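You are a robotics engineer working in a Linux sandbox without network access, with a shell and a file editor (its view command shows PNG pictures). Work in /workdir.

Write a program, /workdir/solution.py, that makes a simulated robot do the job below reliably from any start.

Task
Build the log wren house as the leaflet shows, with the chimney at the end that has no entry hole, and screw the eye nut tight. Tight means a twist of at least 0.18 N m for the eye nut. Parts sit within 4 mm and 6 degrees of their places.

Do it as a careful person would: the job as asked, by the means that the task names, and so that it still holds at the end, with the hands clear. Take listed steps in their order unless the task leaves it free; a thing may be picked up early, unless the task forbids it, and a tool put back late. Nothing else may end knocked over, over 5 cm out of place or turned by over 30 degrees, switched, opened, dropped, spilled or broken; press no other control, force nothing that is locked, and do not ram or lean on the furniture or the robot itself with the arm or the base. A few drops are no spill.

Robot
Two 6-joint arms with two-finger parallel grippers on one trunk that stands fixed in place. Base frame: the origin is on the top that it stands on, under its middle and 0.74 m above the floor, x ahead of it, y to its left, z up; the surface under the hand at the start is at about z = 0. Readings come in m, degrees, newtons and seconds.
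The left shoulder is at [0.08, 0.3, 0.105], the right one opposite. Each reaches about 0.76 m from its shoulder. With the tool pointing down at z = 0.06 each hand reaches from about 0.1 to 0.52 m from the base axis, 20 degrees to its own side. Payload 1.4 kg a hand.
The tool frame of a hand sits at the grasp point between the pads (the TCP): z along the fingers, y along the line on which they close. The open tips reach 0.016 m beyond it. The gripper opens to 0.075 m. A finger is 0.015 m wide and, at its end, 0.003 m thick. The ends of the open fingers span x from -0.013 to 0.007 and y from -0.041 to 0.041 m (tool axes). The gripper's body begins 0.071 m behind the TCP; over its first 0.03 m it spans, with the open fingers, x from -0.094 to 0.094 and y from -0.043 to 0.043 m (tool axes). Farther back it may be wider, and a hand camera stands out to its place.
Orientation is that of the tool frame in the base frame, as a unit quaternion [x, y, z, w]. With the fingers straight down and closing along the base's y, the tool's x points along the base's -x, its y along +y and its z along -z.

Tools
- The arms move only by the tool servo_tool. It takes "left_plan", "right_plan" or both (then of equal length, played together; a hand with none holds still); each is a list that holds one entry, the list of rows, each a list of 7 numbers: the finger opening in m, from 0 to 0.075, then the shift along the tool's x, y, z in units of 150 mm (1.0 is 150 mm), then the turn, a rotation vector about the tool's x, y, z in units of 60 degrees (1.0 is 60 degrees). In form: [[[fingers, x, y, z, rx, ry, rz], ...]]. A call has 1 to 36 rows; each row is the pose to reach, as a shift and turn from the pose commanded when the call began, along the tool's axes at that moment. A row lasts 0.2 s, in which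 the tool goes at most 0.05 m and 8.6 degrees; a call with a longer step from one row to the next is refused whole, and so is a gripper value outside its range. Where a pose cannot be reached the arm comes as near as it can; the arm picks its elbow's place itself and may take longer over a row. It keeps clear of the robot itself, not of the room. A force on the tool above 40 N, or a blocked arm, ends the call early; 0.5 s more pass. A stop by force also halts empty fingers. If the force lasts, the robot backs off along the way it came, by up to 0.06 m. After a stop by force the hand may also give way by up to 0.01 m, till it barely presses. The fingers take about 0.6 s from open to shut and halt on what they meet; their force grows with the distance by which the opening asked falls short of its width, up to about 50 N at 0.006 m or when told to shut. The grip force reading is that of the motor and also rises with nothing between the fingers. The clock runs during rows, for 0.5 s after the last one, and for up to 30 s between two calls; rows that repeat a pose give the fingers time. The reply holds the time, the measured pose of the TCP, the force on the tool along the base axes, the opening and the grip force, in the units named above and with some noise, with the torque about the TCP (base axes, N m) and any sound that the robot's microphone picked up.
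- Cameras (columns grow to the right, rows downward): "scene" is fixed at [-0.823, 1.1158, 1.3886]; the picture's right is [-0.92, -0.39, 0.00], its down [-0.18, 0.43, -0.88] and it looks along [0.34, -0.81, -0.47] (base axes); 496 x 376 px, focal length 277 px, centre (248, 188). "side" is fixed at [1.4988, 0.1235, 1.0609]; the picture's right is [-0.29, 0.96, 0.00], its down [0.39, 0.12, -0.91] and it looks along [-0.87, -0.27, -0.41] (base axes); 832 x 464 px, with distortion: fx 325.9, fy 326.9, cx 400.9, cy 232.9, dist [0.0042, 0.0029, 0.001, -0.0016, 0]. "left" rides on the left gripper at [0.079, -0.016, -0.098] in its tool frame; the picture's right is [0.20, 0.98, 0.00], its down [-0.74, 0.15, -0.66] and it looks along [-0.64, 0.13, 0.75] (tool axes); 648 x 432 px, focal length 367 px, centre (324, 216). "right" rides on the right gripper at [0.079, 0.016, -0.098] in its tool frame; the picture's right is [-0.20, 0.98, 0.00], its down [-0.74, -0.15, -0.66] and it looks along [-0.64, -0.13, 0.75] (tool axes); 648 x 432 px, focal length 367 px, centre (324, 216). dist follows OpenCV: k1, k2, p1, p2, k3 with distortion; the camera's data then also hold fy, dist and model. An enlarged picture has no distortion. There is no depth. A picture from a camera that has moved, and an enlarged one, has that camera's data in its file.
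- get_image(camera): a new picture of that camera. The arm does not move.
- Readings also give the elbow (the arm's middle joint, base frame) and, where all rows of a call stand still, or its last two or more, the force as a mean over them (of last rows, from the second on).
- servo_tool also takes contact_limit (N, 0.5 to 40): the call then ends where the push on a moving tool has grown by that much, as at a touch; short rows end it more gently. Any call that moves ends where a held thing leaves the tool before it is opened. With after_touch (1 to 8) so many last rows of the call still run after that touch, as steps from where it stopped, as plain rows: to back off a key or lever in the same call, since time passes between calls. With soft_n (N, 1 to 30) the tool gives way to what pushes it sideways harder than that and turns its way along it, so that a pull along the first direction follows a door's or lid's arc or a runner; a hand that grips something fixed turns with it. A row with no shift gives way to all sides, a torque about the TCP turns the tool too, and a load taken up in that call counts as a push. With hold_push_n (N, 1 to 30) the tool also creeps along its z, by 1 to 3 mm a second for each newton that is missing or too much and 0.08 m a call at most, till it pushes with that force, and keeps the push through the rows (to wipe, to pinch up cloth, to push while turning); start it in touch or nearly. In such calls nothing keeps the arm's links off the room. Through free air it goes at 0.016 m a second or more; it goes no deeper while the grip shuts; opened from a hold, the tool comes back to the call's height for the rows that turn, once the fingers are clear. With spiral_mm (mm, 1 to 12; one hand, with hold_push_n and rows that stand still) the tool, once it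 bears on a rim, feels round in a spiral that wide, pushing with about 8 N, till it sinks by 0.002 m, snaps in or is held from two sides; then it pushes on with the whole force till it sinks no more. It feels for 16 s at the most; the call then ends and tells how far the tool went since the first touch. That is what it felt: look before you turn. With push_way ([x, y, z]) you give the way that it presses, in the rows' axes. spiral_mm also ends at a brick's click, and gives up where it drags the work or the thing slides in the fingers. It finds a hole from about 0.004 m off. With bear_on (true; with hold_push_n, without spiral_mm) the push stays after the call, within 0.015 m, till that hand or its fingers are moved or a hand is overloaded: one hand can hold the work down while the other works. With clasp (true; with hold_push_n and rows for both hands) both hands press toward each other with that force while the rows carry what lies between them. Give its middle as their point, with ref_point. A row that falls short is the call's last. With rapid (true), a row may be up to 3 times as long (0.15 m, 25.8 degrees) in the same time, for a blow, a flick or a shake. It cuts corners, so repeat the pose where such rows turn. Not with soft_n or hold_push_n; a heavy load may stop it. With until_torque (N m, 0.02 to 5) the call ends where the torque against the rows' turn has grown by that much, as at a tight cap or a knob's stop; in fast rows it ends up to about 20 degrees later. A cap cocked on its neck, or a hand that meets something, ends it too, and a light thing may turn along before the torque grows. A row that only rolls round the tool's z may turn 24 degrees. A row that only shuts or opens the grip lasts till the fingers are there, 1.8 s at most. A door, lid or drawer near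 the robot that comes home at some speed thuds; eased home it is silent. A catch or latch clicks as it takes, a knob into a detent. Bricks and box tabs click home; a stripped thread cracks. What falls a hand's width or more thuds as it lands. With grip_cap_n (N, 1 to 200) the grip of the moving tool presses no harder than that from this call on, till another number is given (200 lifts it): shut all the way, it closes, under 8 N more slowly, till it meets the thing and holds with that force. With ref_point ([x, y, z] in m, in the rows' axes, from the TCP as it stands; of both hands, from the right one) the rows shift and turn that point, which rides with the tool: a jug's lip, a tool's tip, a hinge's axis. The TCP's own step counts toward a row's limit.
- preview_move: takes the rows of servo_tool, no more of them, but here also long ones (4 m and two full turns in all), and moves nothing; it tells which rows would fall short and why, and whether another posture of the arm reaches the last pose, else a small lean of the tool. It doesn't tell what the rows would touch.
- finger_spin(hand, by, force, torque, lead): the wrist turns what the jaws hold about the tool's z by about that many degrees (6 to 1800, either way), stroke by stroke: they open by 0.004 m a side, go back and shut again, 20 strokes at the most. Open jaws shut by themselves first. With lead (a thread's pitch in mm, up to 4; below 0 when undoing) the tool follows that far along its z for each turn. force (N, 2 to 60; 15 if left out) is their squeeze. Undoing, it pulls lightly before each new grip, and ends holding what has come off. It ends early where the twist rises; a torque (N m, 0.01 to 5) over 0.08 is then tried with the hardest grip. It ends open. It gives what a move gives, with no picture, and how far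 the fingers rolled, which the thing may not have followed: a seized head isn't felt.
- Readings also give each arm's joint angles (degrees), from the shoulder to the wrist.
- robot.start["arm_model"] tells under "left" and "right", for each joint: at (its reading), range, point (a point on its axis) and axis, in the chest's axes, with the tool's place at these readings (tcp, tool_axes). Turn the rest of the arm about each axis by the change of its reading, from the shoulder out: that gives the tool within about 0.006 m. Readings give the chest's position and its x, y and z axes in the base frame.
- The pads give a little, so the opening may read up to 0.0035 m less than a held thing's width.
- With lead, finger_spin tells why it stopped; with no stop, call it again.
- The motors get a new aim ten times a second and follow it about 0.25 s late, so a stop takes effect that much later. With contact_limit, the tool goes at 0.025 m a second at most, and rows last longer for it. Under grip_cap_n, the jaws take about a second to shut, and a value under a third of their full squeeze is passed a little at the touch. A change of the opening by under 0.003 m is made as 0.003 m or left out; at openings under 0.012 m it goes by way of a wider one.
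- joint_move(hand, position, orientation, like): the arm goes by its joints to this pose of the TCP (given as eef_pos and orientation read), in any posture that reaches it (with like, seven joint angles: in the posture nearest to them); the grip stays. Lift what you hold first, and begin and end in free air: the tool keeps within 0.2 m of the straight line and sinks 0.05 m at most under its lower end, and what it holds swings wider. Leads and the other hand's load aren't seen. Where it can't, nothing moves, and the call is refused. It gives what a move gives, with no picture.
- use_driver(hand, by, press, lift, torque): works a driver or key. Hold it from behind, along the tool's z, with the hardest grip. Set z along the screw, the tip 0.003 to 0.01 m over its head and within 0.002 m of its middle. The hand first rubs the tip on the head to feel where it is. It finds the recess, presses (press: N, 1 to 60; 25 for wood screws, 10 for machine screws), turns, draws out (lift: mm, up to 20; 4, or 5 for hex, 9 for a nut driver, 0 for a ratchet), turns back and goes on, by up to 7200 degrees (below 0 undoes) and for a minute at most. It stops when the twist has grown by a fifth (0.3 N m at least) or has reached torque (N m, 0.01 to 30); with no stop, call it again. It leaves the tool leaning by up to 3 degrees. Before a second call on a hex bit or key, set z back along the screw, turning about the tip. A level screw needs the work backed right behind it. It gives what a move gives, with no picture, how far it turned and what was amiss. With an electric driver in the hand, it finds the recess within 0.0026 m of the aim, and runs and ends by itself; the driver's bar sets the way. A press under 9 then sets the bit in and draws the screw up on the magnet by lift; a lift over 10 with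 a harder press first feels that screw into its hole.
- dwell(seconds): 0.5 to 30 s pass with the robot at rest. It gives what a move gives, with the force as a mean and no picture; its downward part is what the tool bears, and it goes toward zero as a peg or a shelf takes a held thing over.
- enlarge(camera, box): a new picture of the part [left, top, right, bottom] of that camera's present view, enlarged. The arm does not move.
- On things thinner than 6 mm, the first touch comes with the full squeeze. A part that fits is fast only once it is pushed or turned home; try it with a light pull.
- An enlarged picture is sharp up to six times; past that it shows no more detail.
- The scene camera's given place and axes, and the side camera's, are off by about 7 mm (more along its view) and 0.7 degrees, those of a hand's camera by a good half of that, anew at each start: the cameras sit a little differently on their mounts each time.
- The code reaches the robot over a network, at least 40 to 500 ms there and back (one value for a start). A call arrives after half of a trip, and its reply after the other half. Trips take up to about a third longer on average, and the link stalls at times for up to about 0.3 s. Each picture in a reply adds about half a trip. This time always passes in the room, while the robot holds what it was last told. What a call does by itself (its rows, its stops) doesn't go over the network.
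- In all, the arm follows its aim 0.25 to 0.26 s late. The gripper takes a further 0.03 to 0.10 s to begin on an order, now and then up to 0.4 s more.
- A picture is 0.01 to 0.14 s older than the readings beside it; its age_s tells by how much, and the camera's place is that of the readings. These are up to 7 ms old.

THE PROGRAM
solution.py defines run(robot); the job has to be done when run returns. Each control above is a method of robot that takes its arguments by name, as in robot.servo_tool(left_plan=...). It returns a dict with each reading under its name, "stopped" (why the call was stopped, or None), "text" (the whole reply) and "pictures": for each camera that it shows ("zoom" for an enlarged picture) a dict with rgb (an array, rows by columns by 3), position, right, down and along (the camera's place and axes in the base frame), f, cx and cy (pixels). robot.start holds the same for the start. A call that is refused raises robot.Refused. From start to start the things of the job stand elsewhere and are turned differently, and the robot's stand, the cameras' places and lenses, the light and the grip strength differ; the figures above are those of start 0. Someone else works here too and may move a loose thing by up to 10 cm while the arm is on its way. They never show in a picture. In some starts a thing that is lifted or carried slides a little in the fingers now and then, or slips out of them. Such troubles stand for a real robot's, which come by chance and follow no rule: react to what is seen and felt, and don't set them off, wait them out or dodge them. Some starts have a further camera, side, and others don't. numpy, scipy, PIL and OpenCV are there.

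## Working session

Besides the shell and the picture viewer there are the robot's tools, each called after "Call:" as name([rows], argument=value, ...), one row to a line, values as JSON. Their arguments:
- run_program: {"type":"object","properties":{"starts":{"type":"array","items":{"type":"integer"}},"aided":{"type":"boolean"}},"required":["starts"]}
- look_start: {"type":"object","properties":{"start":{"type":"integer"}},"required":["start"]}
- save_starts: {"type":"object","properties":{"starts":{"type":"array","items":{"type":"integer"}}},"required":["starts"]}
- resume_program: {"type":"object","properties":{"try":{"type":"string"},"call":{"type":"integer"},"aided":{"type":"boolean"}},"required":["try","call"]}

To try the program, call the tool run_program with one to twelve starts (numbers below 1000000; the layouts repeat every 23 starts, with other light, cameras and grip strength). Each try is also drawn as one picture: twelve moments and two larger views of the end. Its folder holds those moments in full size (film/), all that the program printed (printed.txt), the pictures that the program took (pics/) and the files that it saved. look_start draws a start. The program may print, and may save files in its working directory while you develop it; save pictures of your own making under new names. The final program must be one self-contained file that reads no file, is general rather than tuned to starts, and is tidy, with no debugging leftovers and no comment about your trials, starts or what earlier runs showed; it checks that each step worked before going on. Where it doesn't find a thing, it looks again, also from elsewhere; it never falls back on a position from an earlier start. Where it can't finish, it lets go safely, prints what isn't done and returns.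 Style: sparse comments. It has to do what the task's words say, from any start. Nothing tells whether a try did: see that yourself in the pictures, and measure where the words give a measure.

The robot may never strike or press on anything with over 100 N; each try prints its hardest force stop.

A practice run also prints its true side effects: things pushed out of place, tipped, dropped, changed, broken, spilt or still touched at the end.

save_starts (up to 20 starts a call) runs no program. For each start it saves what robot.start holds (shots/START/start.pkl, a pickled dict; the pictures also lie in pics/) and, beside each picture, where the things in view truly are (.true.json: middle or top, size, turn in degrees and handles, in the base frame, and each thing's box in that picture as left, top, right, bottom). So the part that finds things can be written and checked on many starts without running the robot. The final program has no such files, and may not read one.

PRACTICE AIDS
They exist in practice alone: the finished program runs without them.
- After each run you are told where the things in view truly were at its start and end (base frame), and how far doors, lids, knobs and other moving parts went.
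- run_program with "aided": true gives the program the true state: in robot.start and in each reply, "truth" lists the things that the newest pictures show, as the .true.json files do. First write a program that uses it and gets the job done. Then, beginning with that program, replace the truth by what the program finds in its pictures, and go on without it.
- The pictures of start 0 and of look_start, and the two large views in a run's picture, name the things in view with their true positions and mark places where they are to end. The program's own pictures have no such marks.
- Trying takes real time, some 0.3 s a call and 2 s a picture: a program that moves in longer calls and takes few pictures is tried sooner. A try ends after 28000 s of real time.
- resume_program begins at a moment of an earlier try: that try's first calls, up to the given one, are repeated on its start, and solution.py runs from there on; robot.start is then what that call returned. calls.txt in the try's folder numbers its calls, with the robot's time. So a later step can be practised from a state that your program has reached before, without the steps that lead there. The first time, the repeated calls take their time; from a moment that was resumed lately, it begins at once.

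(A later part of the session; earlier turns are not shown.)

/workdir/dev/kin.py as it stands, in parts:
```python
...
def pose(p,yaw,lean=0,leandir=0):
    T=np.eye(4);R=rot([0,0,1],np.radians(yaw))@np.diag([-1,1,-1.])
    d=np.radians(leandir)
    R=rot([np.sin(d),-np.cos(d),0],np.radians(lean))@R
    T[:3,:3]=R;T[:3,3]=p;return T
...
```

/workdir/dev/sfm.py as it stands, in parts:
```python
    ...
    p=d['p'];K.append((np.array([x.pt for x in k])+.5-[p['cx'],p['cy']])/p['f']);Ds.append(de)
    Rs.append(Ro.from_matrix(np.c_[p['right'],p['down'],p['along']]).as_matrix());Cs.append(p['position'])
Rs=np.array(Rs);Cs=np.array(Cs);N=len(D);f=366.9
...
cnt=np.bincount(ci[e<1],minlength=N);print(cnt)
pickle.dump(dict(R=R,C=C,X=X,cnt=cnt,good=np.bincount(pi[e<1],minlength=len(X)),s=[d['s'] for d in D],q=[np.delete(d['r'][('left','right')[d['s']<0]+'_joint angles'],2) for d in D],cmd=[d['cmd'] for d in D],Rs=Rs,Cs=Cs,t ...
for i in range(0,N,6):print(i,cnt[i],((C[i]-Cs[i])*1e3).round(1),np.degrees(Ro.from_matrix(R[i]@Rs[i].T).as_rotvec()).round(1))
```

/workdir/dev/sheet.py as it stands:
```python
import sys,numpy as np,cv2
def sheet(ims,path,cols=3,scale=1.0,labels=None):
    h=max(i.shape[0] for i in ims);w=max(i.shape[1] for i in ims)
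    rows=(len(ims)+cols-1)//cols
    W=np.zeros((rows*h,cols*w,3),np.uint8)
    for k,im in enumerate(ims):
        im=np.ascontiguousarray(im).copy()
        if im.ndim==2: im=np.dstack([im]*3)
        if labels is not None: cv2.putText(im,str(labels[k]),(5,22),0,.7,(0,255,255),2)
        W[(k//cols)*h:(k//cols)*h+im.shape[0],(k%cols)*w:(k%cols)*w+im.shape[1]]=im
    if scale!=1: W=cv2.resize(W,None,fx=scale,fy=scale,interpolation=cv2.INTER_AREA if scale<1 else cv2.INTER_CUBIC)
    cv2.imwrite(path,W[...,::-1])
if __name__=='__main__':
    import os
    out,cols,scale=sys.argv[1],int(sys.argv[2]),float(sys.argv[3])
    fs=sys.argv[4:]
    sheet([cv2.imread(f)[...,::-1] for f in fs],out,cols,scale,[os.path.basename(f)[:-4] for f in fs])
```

View /workdir/v/a.png

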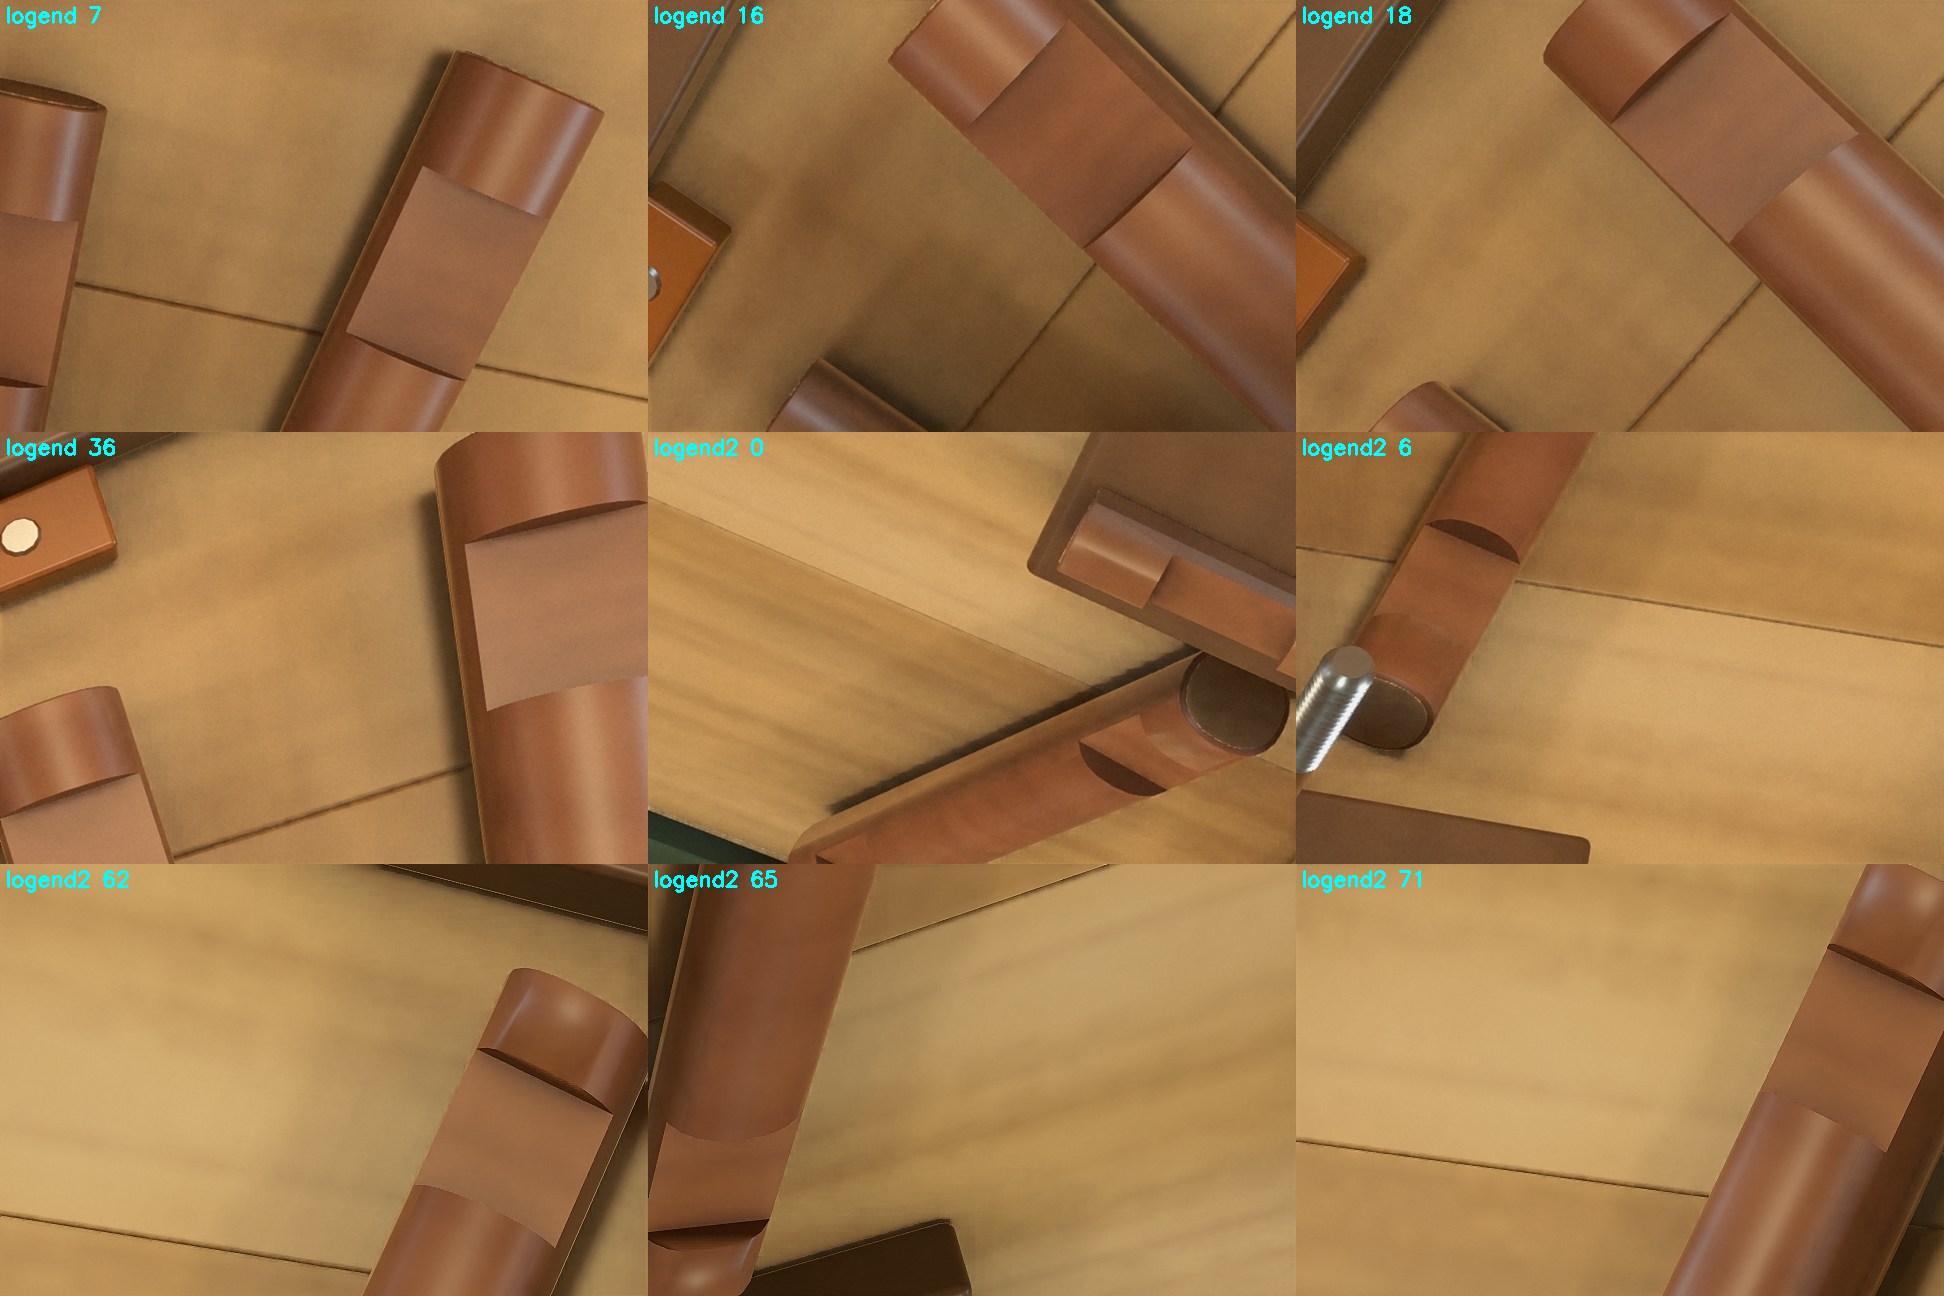

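View /workdir/v/b.png

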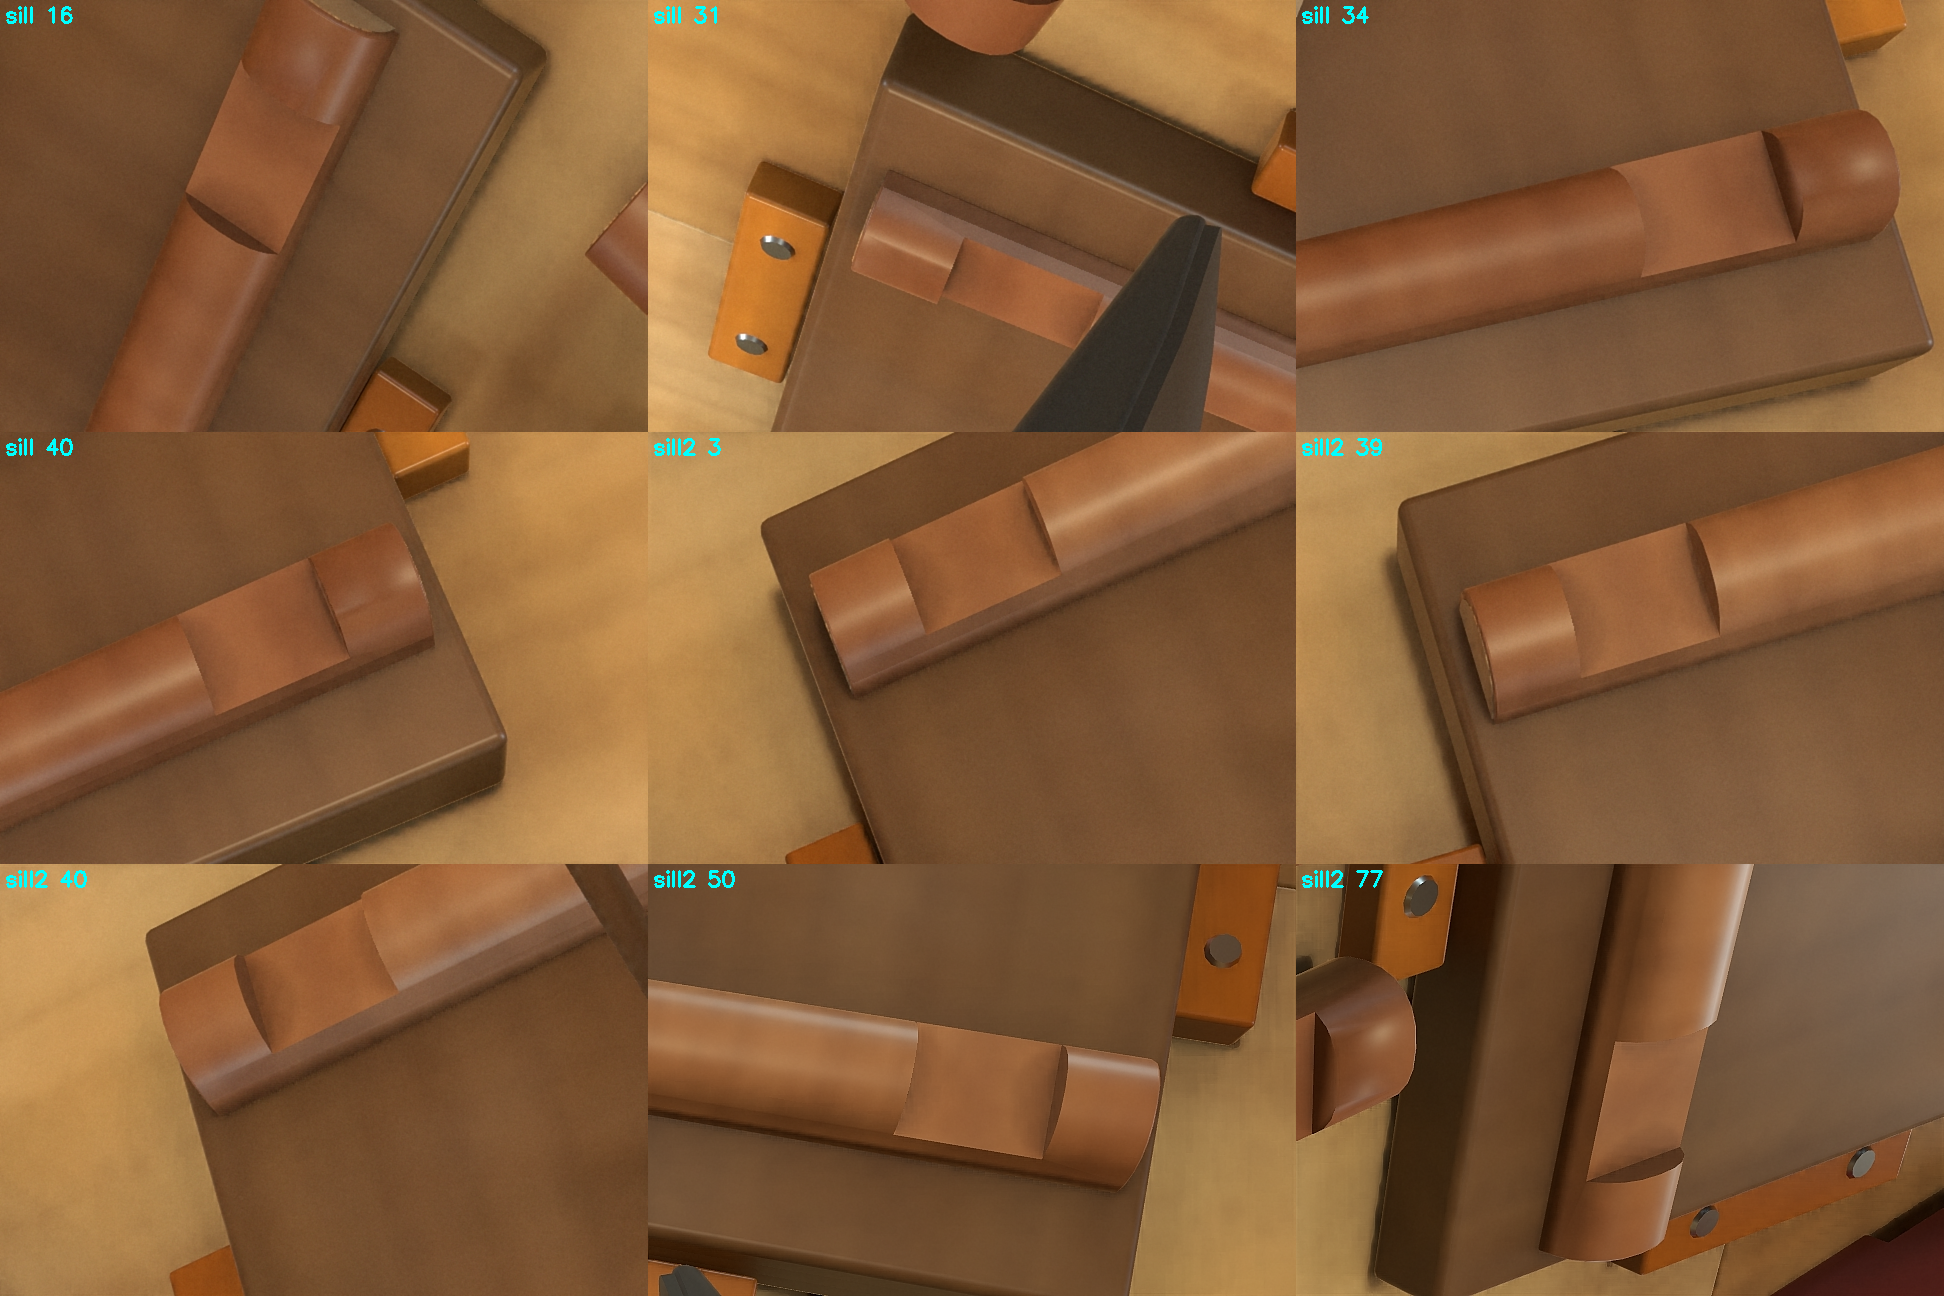

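View /workdir/v/c.png

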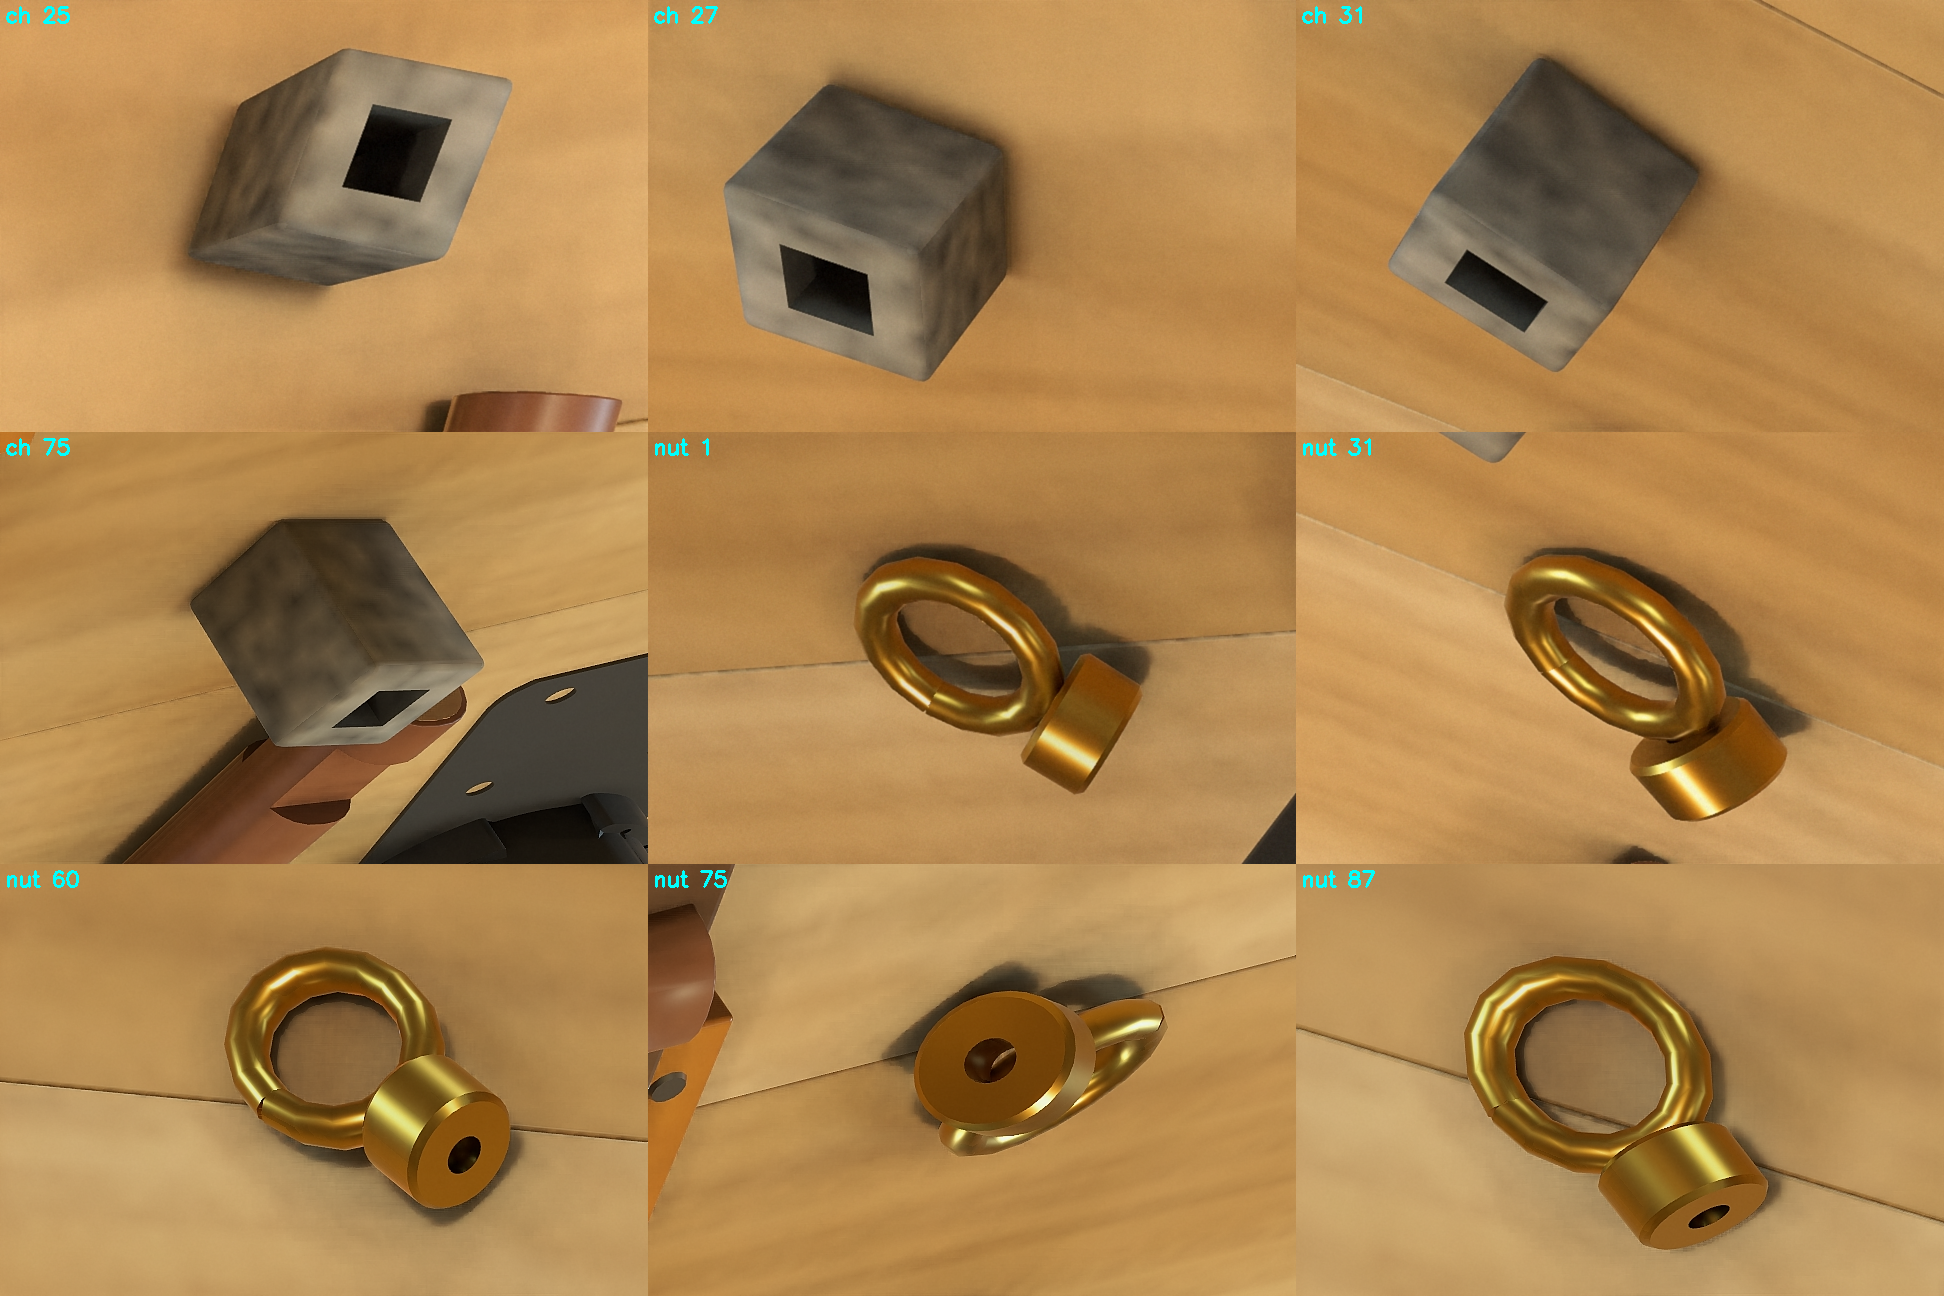

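View /workdir/v/d.png

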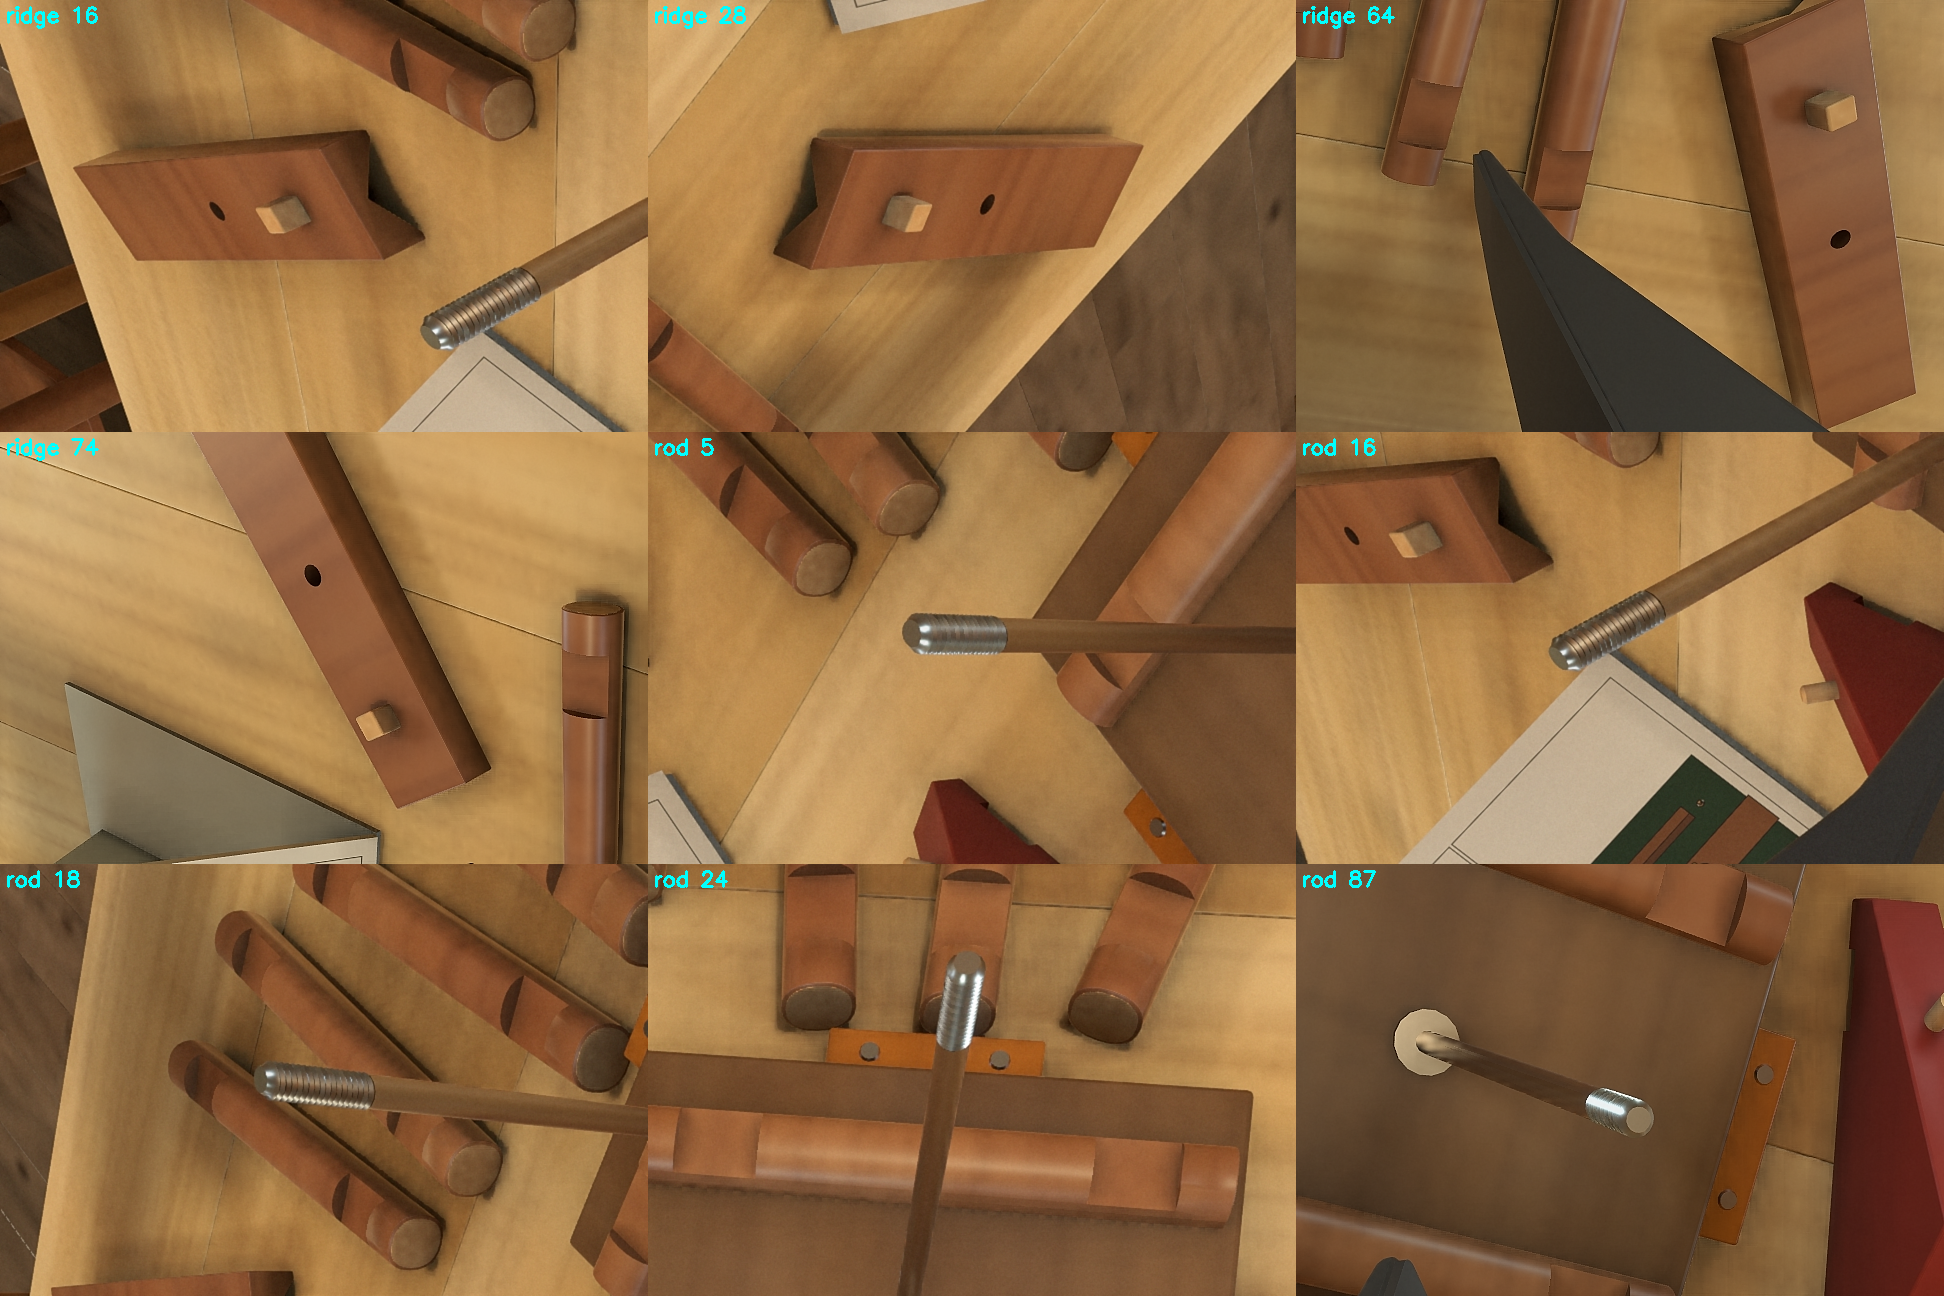

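View /workdir/v/e.png

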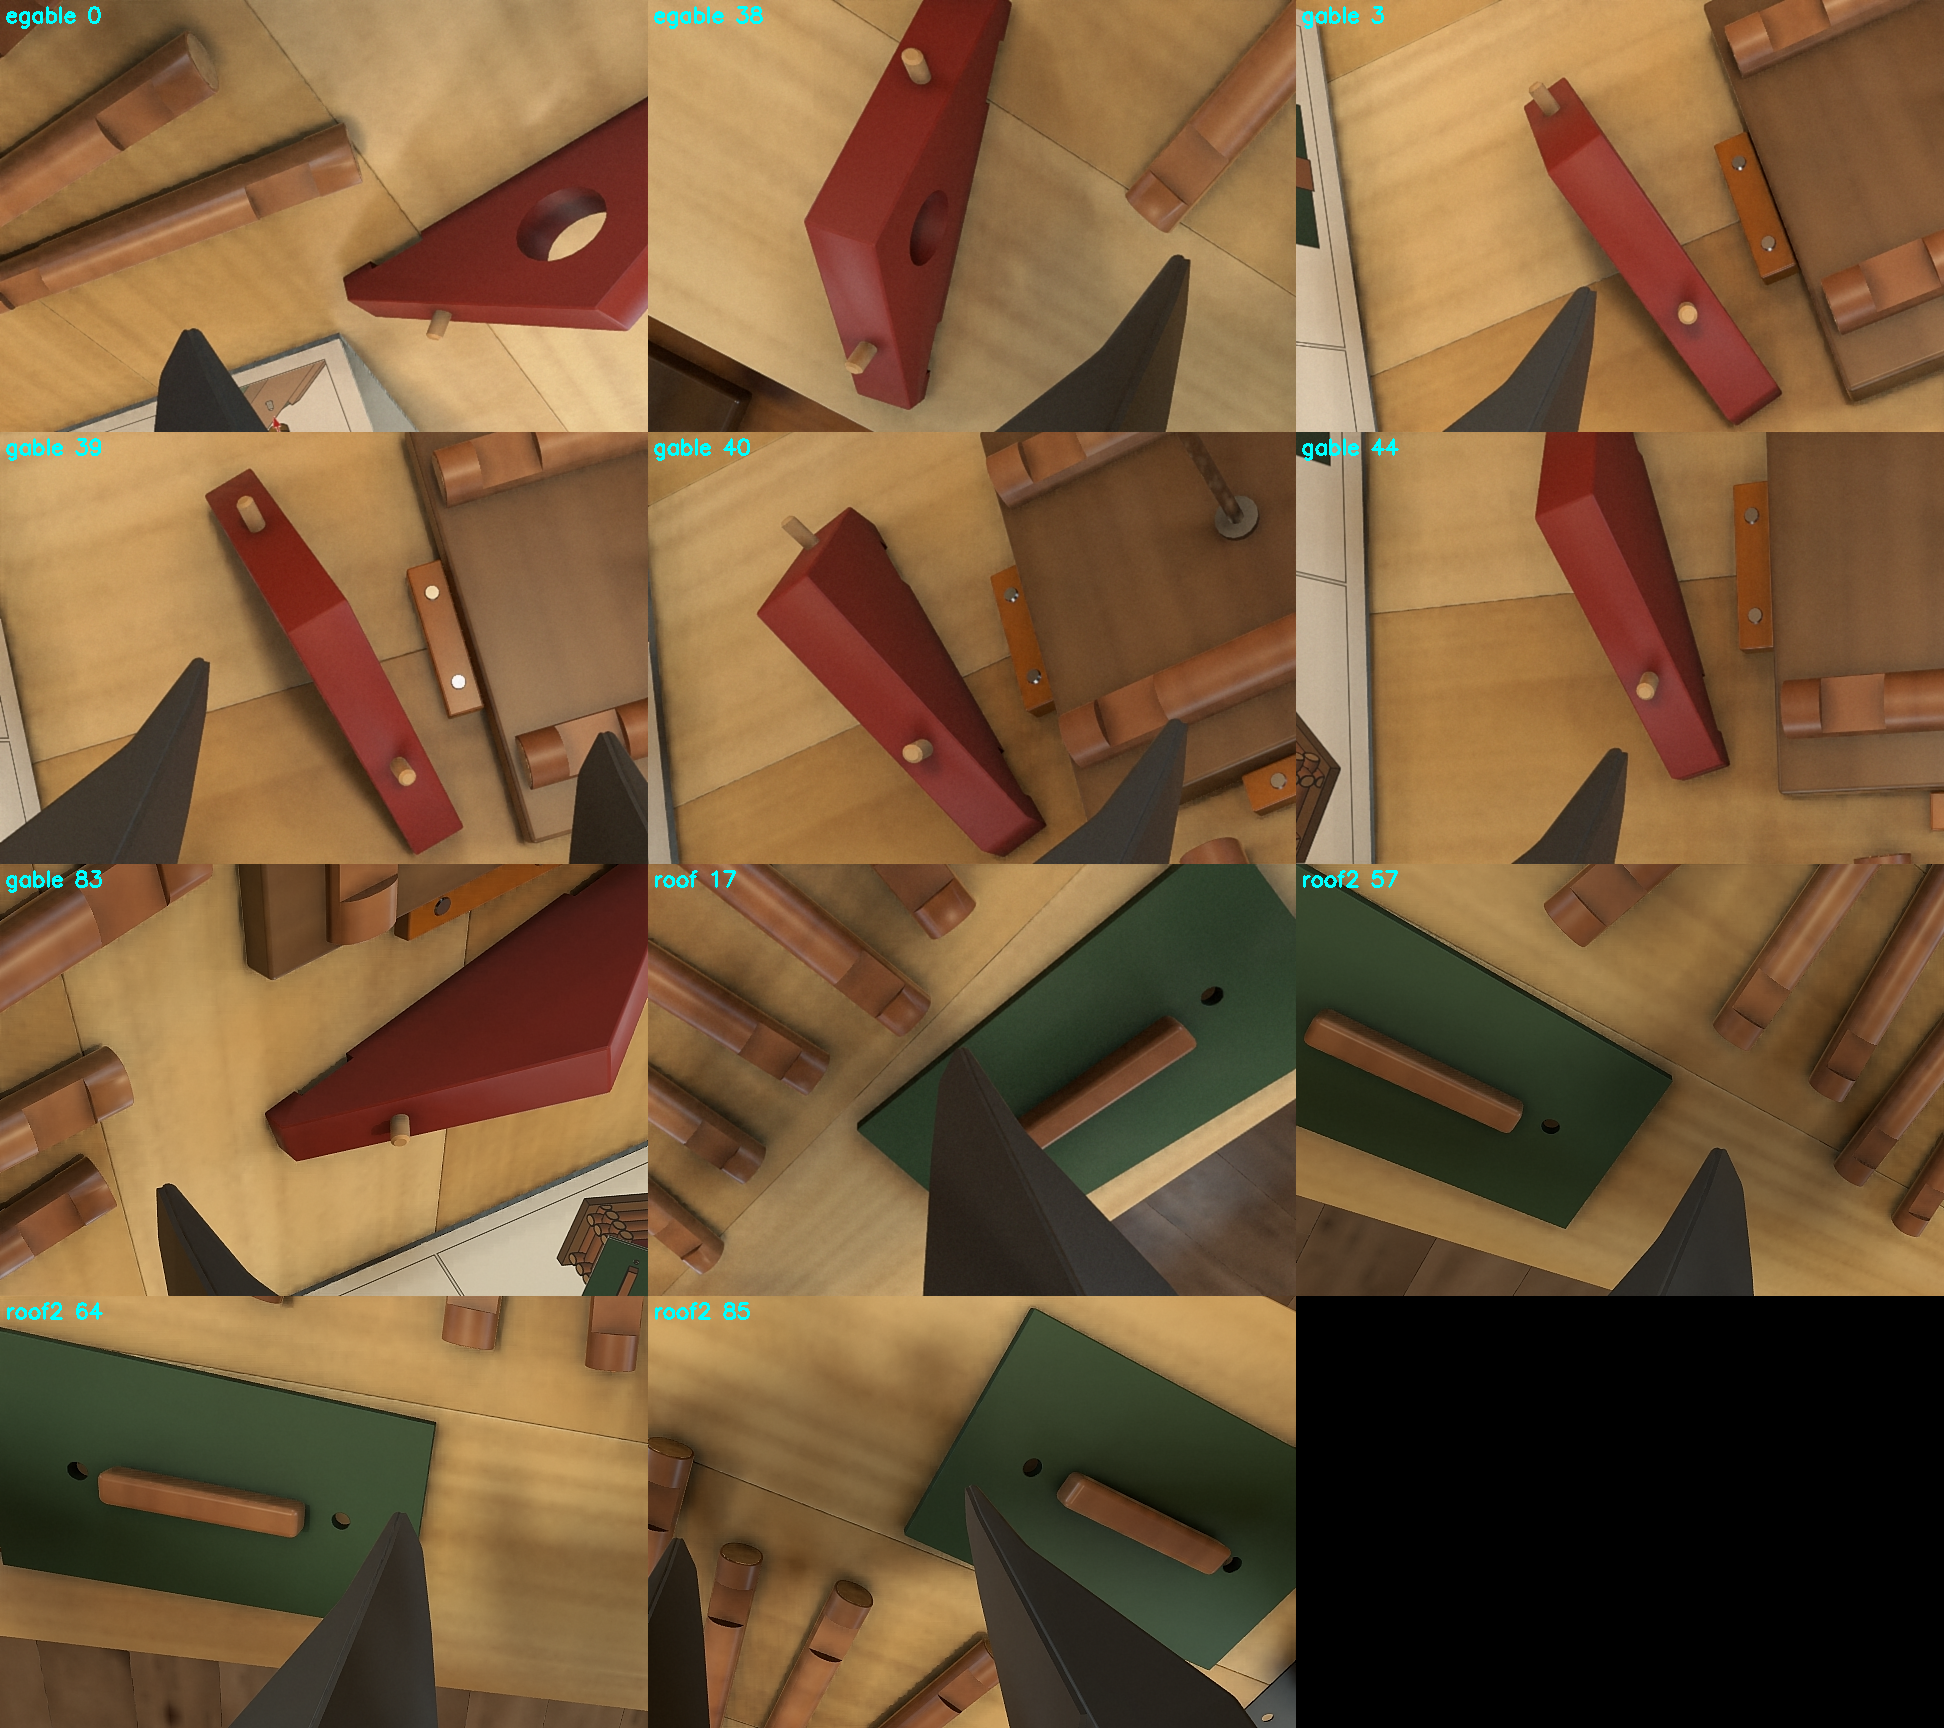

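```bash
cd /workdir; python3 dev/sheet.py v/a.png 5 0.55 $(for i in $(seq 0 19); do echo shots/$i/pics/000_right.png; done); python3 - <<'EOF'
import sys,pickle,numpy as np
sys.path.insert(0,'dev')
from kin import *
np.set_printoptions(precision=2,suppress=True,linewidth=200)
for run in('006_start1','005_start2','005_start6'):
  D=pickle.load(open(f'runs/{run}/data.pkl','rb'))
  for s,h in((1,'left'),(-1,'right')):
    d=[x for x in D if x['s']==s]
    R=np.array([Ro.from_quat(x['r'][h+'_orientation']).as_matrix() for x in d]);t=np.array([x['r'][h+'_eef_pos'] for x in d]);c=np.array([x['p']['position'] for x in d])
    A=np.concatenate([R,np.tile(np.eye(3),(len(d),1,1))],2).reshape(-1,6);b=(c-t).ravel()
    x=np.linalg.lstsq(A,b,rcond=None)[0];print(run,h,x*1e3,(A@x-b).std()*1e3)
    Rc=np.array([np.c_[x['p']['right'],x['p']['down'],x['p']['along']] for x in d])
    M=Ro.from_matrix(np.swapaxes(R,1,2)@Rc);m=M.mean();print(np.degrees((M*m.inv()).as_rotvec()).std(0),m.as_matrix().round(4).T.tolist())
EOF
```

```text
006_start1 left [ 78.74 -16.29 -98.09  -0.27  -0.22  -1.13] 0.16700927706385763
[0.08 0.07 0.05] [[0.2023, 0.9793, 0.0003], [-0.7382, 0.1527, -0.6571], [-0.6435, 0.1327, 0.7538]]
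006_start1 right [ 78.63  16.29 -97.98  -1.13   0.38  -0.92] 0.13453600475630273
[0.08 0.05 0.02] [[-0.2018, 0.9794, -0.0003], [-0.7385, -0.1523, -0.6568], [-0.6433, -0.1323, 0.7541]]
005_start2 left [ 78.61 -16.27 -97.92  -0.16   0.22  -0.86] 0.1388088309225127
[0.06 0.05 0.04] [[0.2029, 0.9792, -0.0003], [-0.7386, 0.1528, -0.6566], [-0.6429, 0.1334, 0.7543]]
005_start2 right [ 78.59  16.27 -97.86   0.08   1.08  -0.67] 0.16595273475602348
[0.06 0.06 0.04] [[-0.2033, 0.9791, -0.0001], [-0.7384, -0.1534, -0.6567], [-0.643, -0.1334, 0.7542]]
005_start6 left [ 78.64 -16.28 -98.02   0.4    0.16  -1.31] 0.1587724079567802
[0.06 0.06 0.04] [[0.2037, 0.979, -0.0002], [-0.7383, 0.1535, -0.6568], [-0.643, 0.1339, 0.7541]]
005_start6 right [ 78.59  16.29 -97.86   1.43  -0.38  -1.03] 0.16096430732569927
[0.05 0.08 0.04] [[-0.2027, 0.9792, -0.0001], [-0.7386, -0.153, -0.6566], [-0.6429, -0.133, 0.7543]]
```

View /workdir/v/a.png

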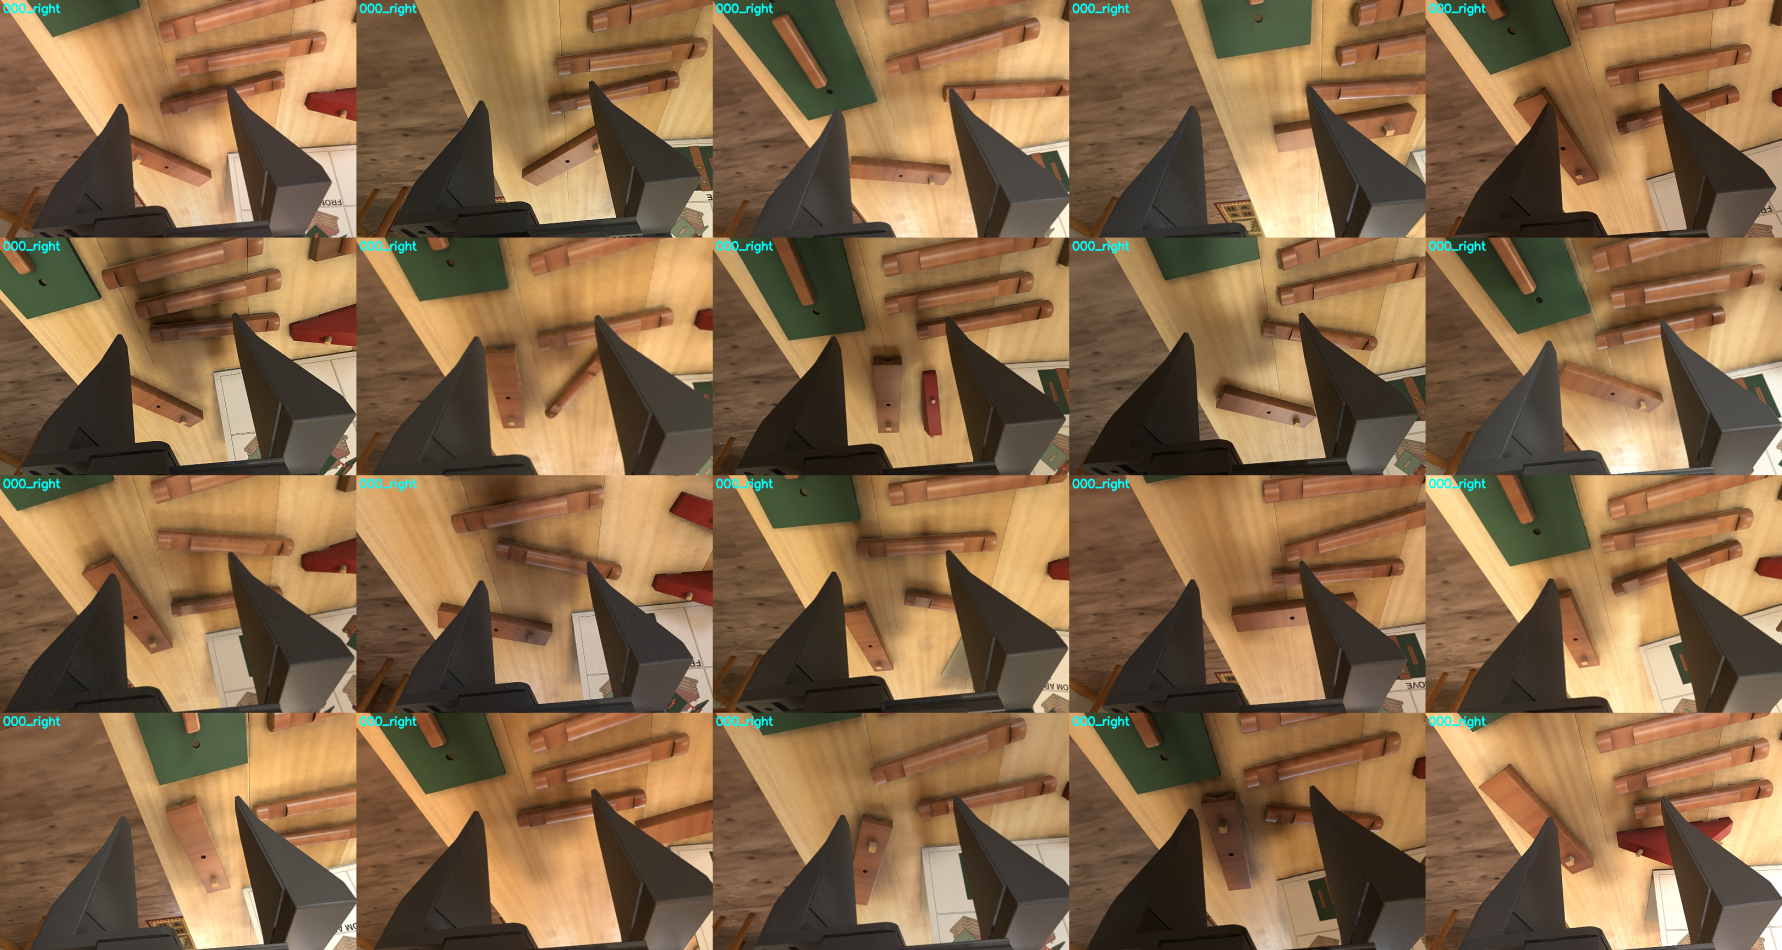

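```bash
cd /workdir; cat > solution.py <<'EOF'
import sys,pickle;sys.path.insert(0,'/workdir/dev')
from kin import *
np.set_printoptions(precision=1,suppress=True,linewidth=200)
def run(robot):
    f=open('log.txt','w')
    h='left';s=1
    def rd(r):
        T=np.eye(4);T[:3,:3]=Ro.from_quat(r[h+'_orientation']).as_matrix();T[:3,3]=r[h+'_eef_pos'];return T
    def err(r,C):
        T=rd(r);return f"{(T[:3,3]-C[:3,3])*1e3} {np.degrees(Ro.from_matrix(T[:3,:3]@C[:3,:3].T).as_rotvec())}"
    C=pose([.3,.17,.12],0)
    r=robot.joint_move(hand=h,position=C[:3,3].tolist(),orientation=Ro.from_matrix(C[:3,:3]).as_quat().tolist())
    for k in range(4):
        r=robot.dwell(seconds=.6);print('jm',r['clock'],err(r,C),file=f)
    def mv(d,n=1,hold=0,**kw):
        nonlocal C
        l=C[:3,:3].T@np.array(d)*1e-3/.15
        r=robot.servo_tool(left_plan=[[[.04,*(l*min(1,(k+1)/n)),0,0,0] for k in range(n+hold)]],**kw)
        C=C.copy();C[:3,3]+=np.array(d)*1e-3
        return r
    for d in ([0,0,-30],[1,0,0],[1,0,0],[1,0,0],[1,0,0],[-1,0,0],[-1,0,0],[-1,0,0],[-1,0,0],[0,1,0],[0,1,0],[0,1,0],[0,-1,0],[0,-1,0],[0,-1,0],[0,0,1],[0,0,1],[0,0,1],[0,0,-1],[0,0,-1],[0,0,-1],[3,0,0],[-3,0,0],[0,3,0],[0,-3,0],[0,0,3],[0,0,-3],[10,0,0],[-10,0,0],[0,10,0],[0,-10,0],[0,0,10],[0,0,-10],[0,0,0],[0,0,0]):
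        r=mv(d);a=err(r,C);r=robot.dwell(seconds=.6);b=err(r,C);r=robot.dwell(seconds=1.5)
        print(d,a,'|',b,'|',err(r,C),np.array(r[h+'_mean force']),file=f)
    for k in range(2):
      r=mv([0,0,30],hold=8);print('up',err(r,C),file=f)
      for j in range(6):
        r=mv([0,0,-5],n=2);print('down',err(r,C),r[h+'_ft_force'],file=f)
EOF
```

```text
(no output)
```

Call:
run_program(starts=[1])

```text
start 1: the program ran to its end; ended at 185 s after 124 calls; force stops 0; side effects: none; picture: runs/007_start1/film.png
truly, at the start (base frame, m): notched log middle [0.155, 0.242, 0.011], turned -105.0 degrees; notched log middle [0.271, 0.212, 0.011], turned -100.0 degrees; notched log middle [0.322, 0.227, 0.011], turned -90.0 degrees; notched log middle [0.376, 0.213, 0.011], turned -86.0 degrees; notched log middle [0.149, -0.119, 0.011], turned 66.0 degrees; notched log middle [0.43, 0.221, 0.011], turned -91.0 degrees; notched log middle [0.485, 0.241, 0.011], turned -101.0 degrees; notched log middle [0.267, -0.157, 0.011], turned -107.0 degrees; notched log middle [0.479, -0.209, 0.011], turned -82.0 degrees; notched log middle [0.329, -0.159, 0.011], turned -91.0 degrees; notched log middle [0.377, -0.158, 0.011], turned -84.0 degrees; notched log middle [0.429, -0.195, 0.011], turned -89.0 degrees; entry gable middle [0.568, 0.364, 0.035], turned -78.0 degrees; plain gable middle [0.472, 0.022, 0.035], turned -76.0 degrees; roof board middle [0.299, 0.388, 0.011], turned -95.0 degrees; roof board middle [0.224, -0.323, 0.011], turned 87.0 degrees
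truly, at the end (base frame, m): notched log middle [0.155, 0.242, 0.011], turned -105.0 degrees; notched log middle [0.271, 0.212, 0.011], turned -100.0 degrees; notched log middle [0.322, 0.227, 0.011], turned -90.0 degrees; notched log middle [0.376, 0.213, 0.011], turned -86.0 degrees; notched log middle [0.149, -0.119, 0.011], turned 66.0 degrees; notched log middle [0.43, 0.221, 0.011], turned -91.0 degrees; notched log middle [0.485, 0.241, 0.011], turned -101.0 degrees; notched log middle [0.267, -0.157, 0.011], turned -107.0 degrees; notched log middle [0.479, -0.209, 0.011], turned -82.0 degrees; notched log middle [0.329, -0.159, 0.011], turned -91.0 degrees; notched log middle [0.377, -0.158, 0.011], turned -84.0 degrees; notched log middle [0.429, -0.195, 0.011], turned -89.0 degrees; entry gable middle [0.568, 0.364, 0.035], turned -78.0 degrees; plain gable middle [0.472, 0.022, 0.035], turned -76.0 degrees; roof board middle [0.299, 0.388, 0.011], turned -95.0 degrees; roof board middle [0.224, -0.323, 0.011], turned 87.0 degrees
```

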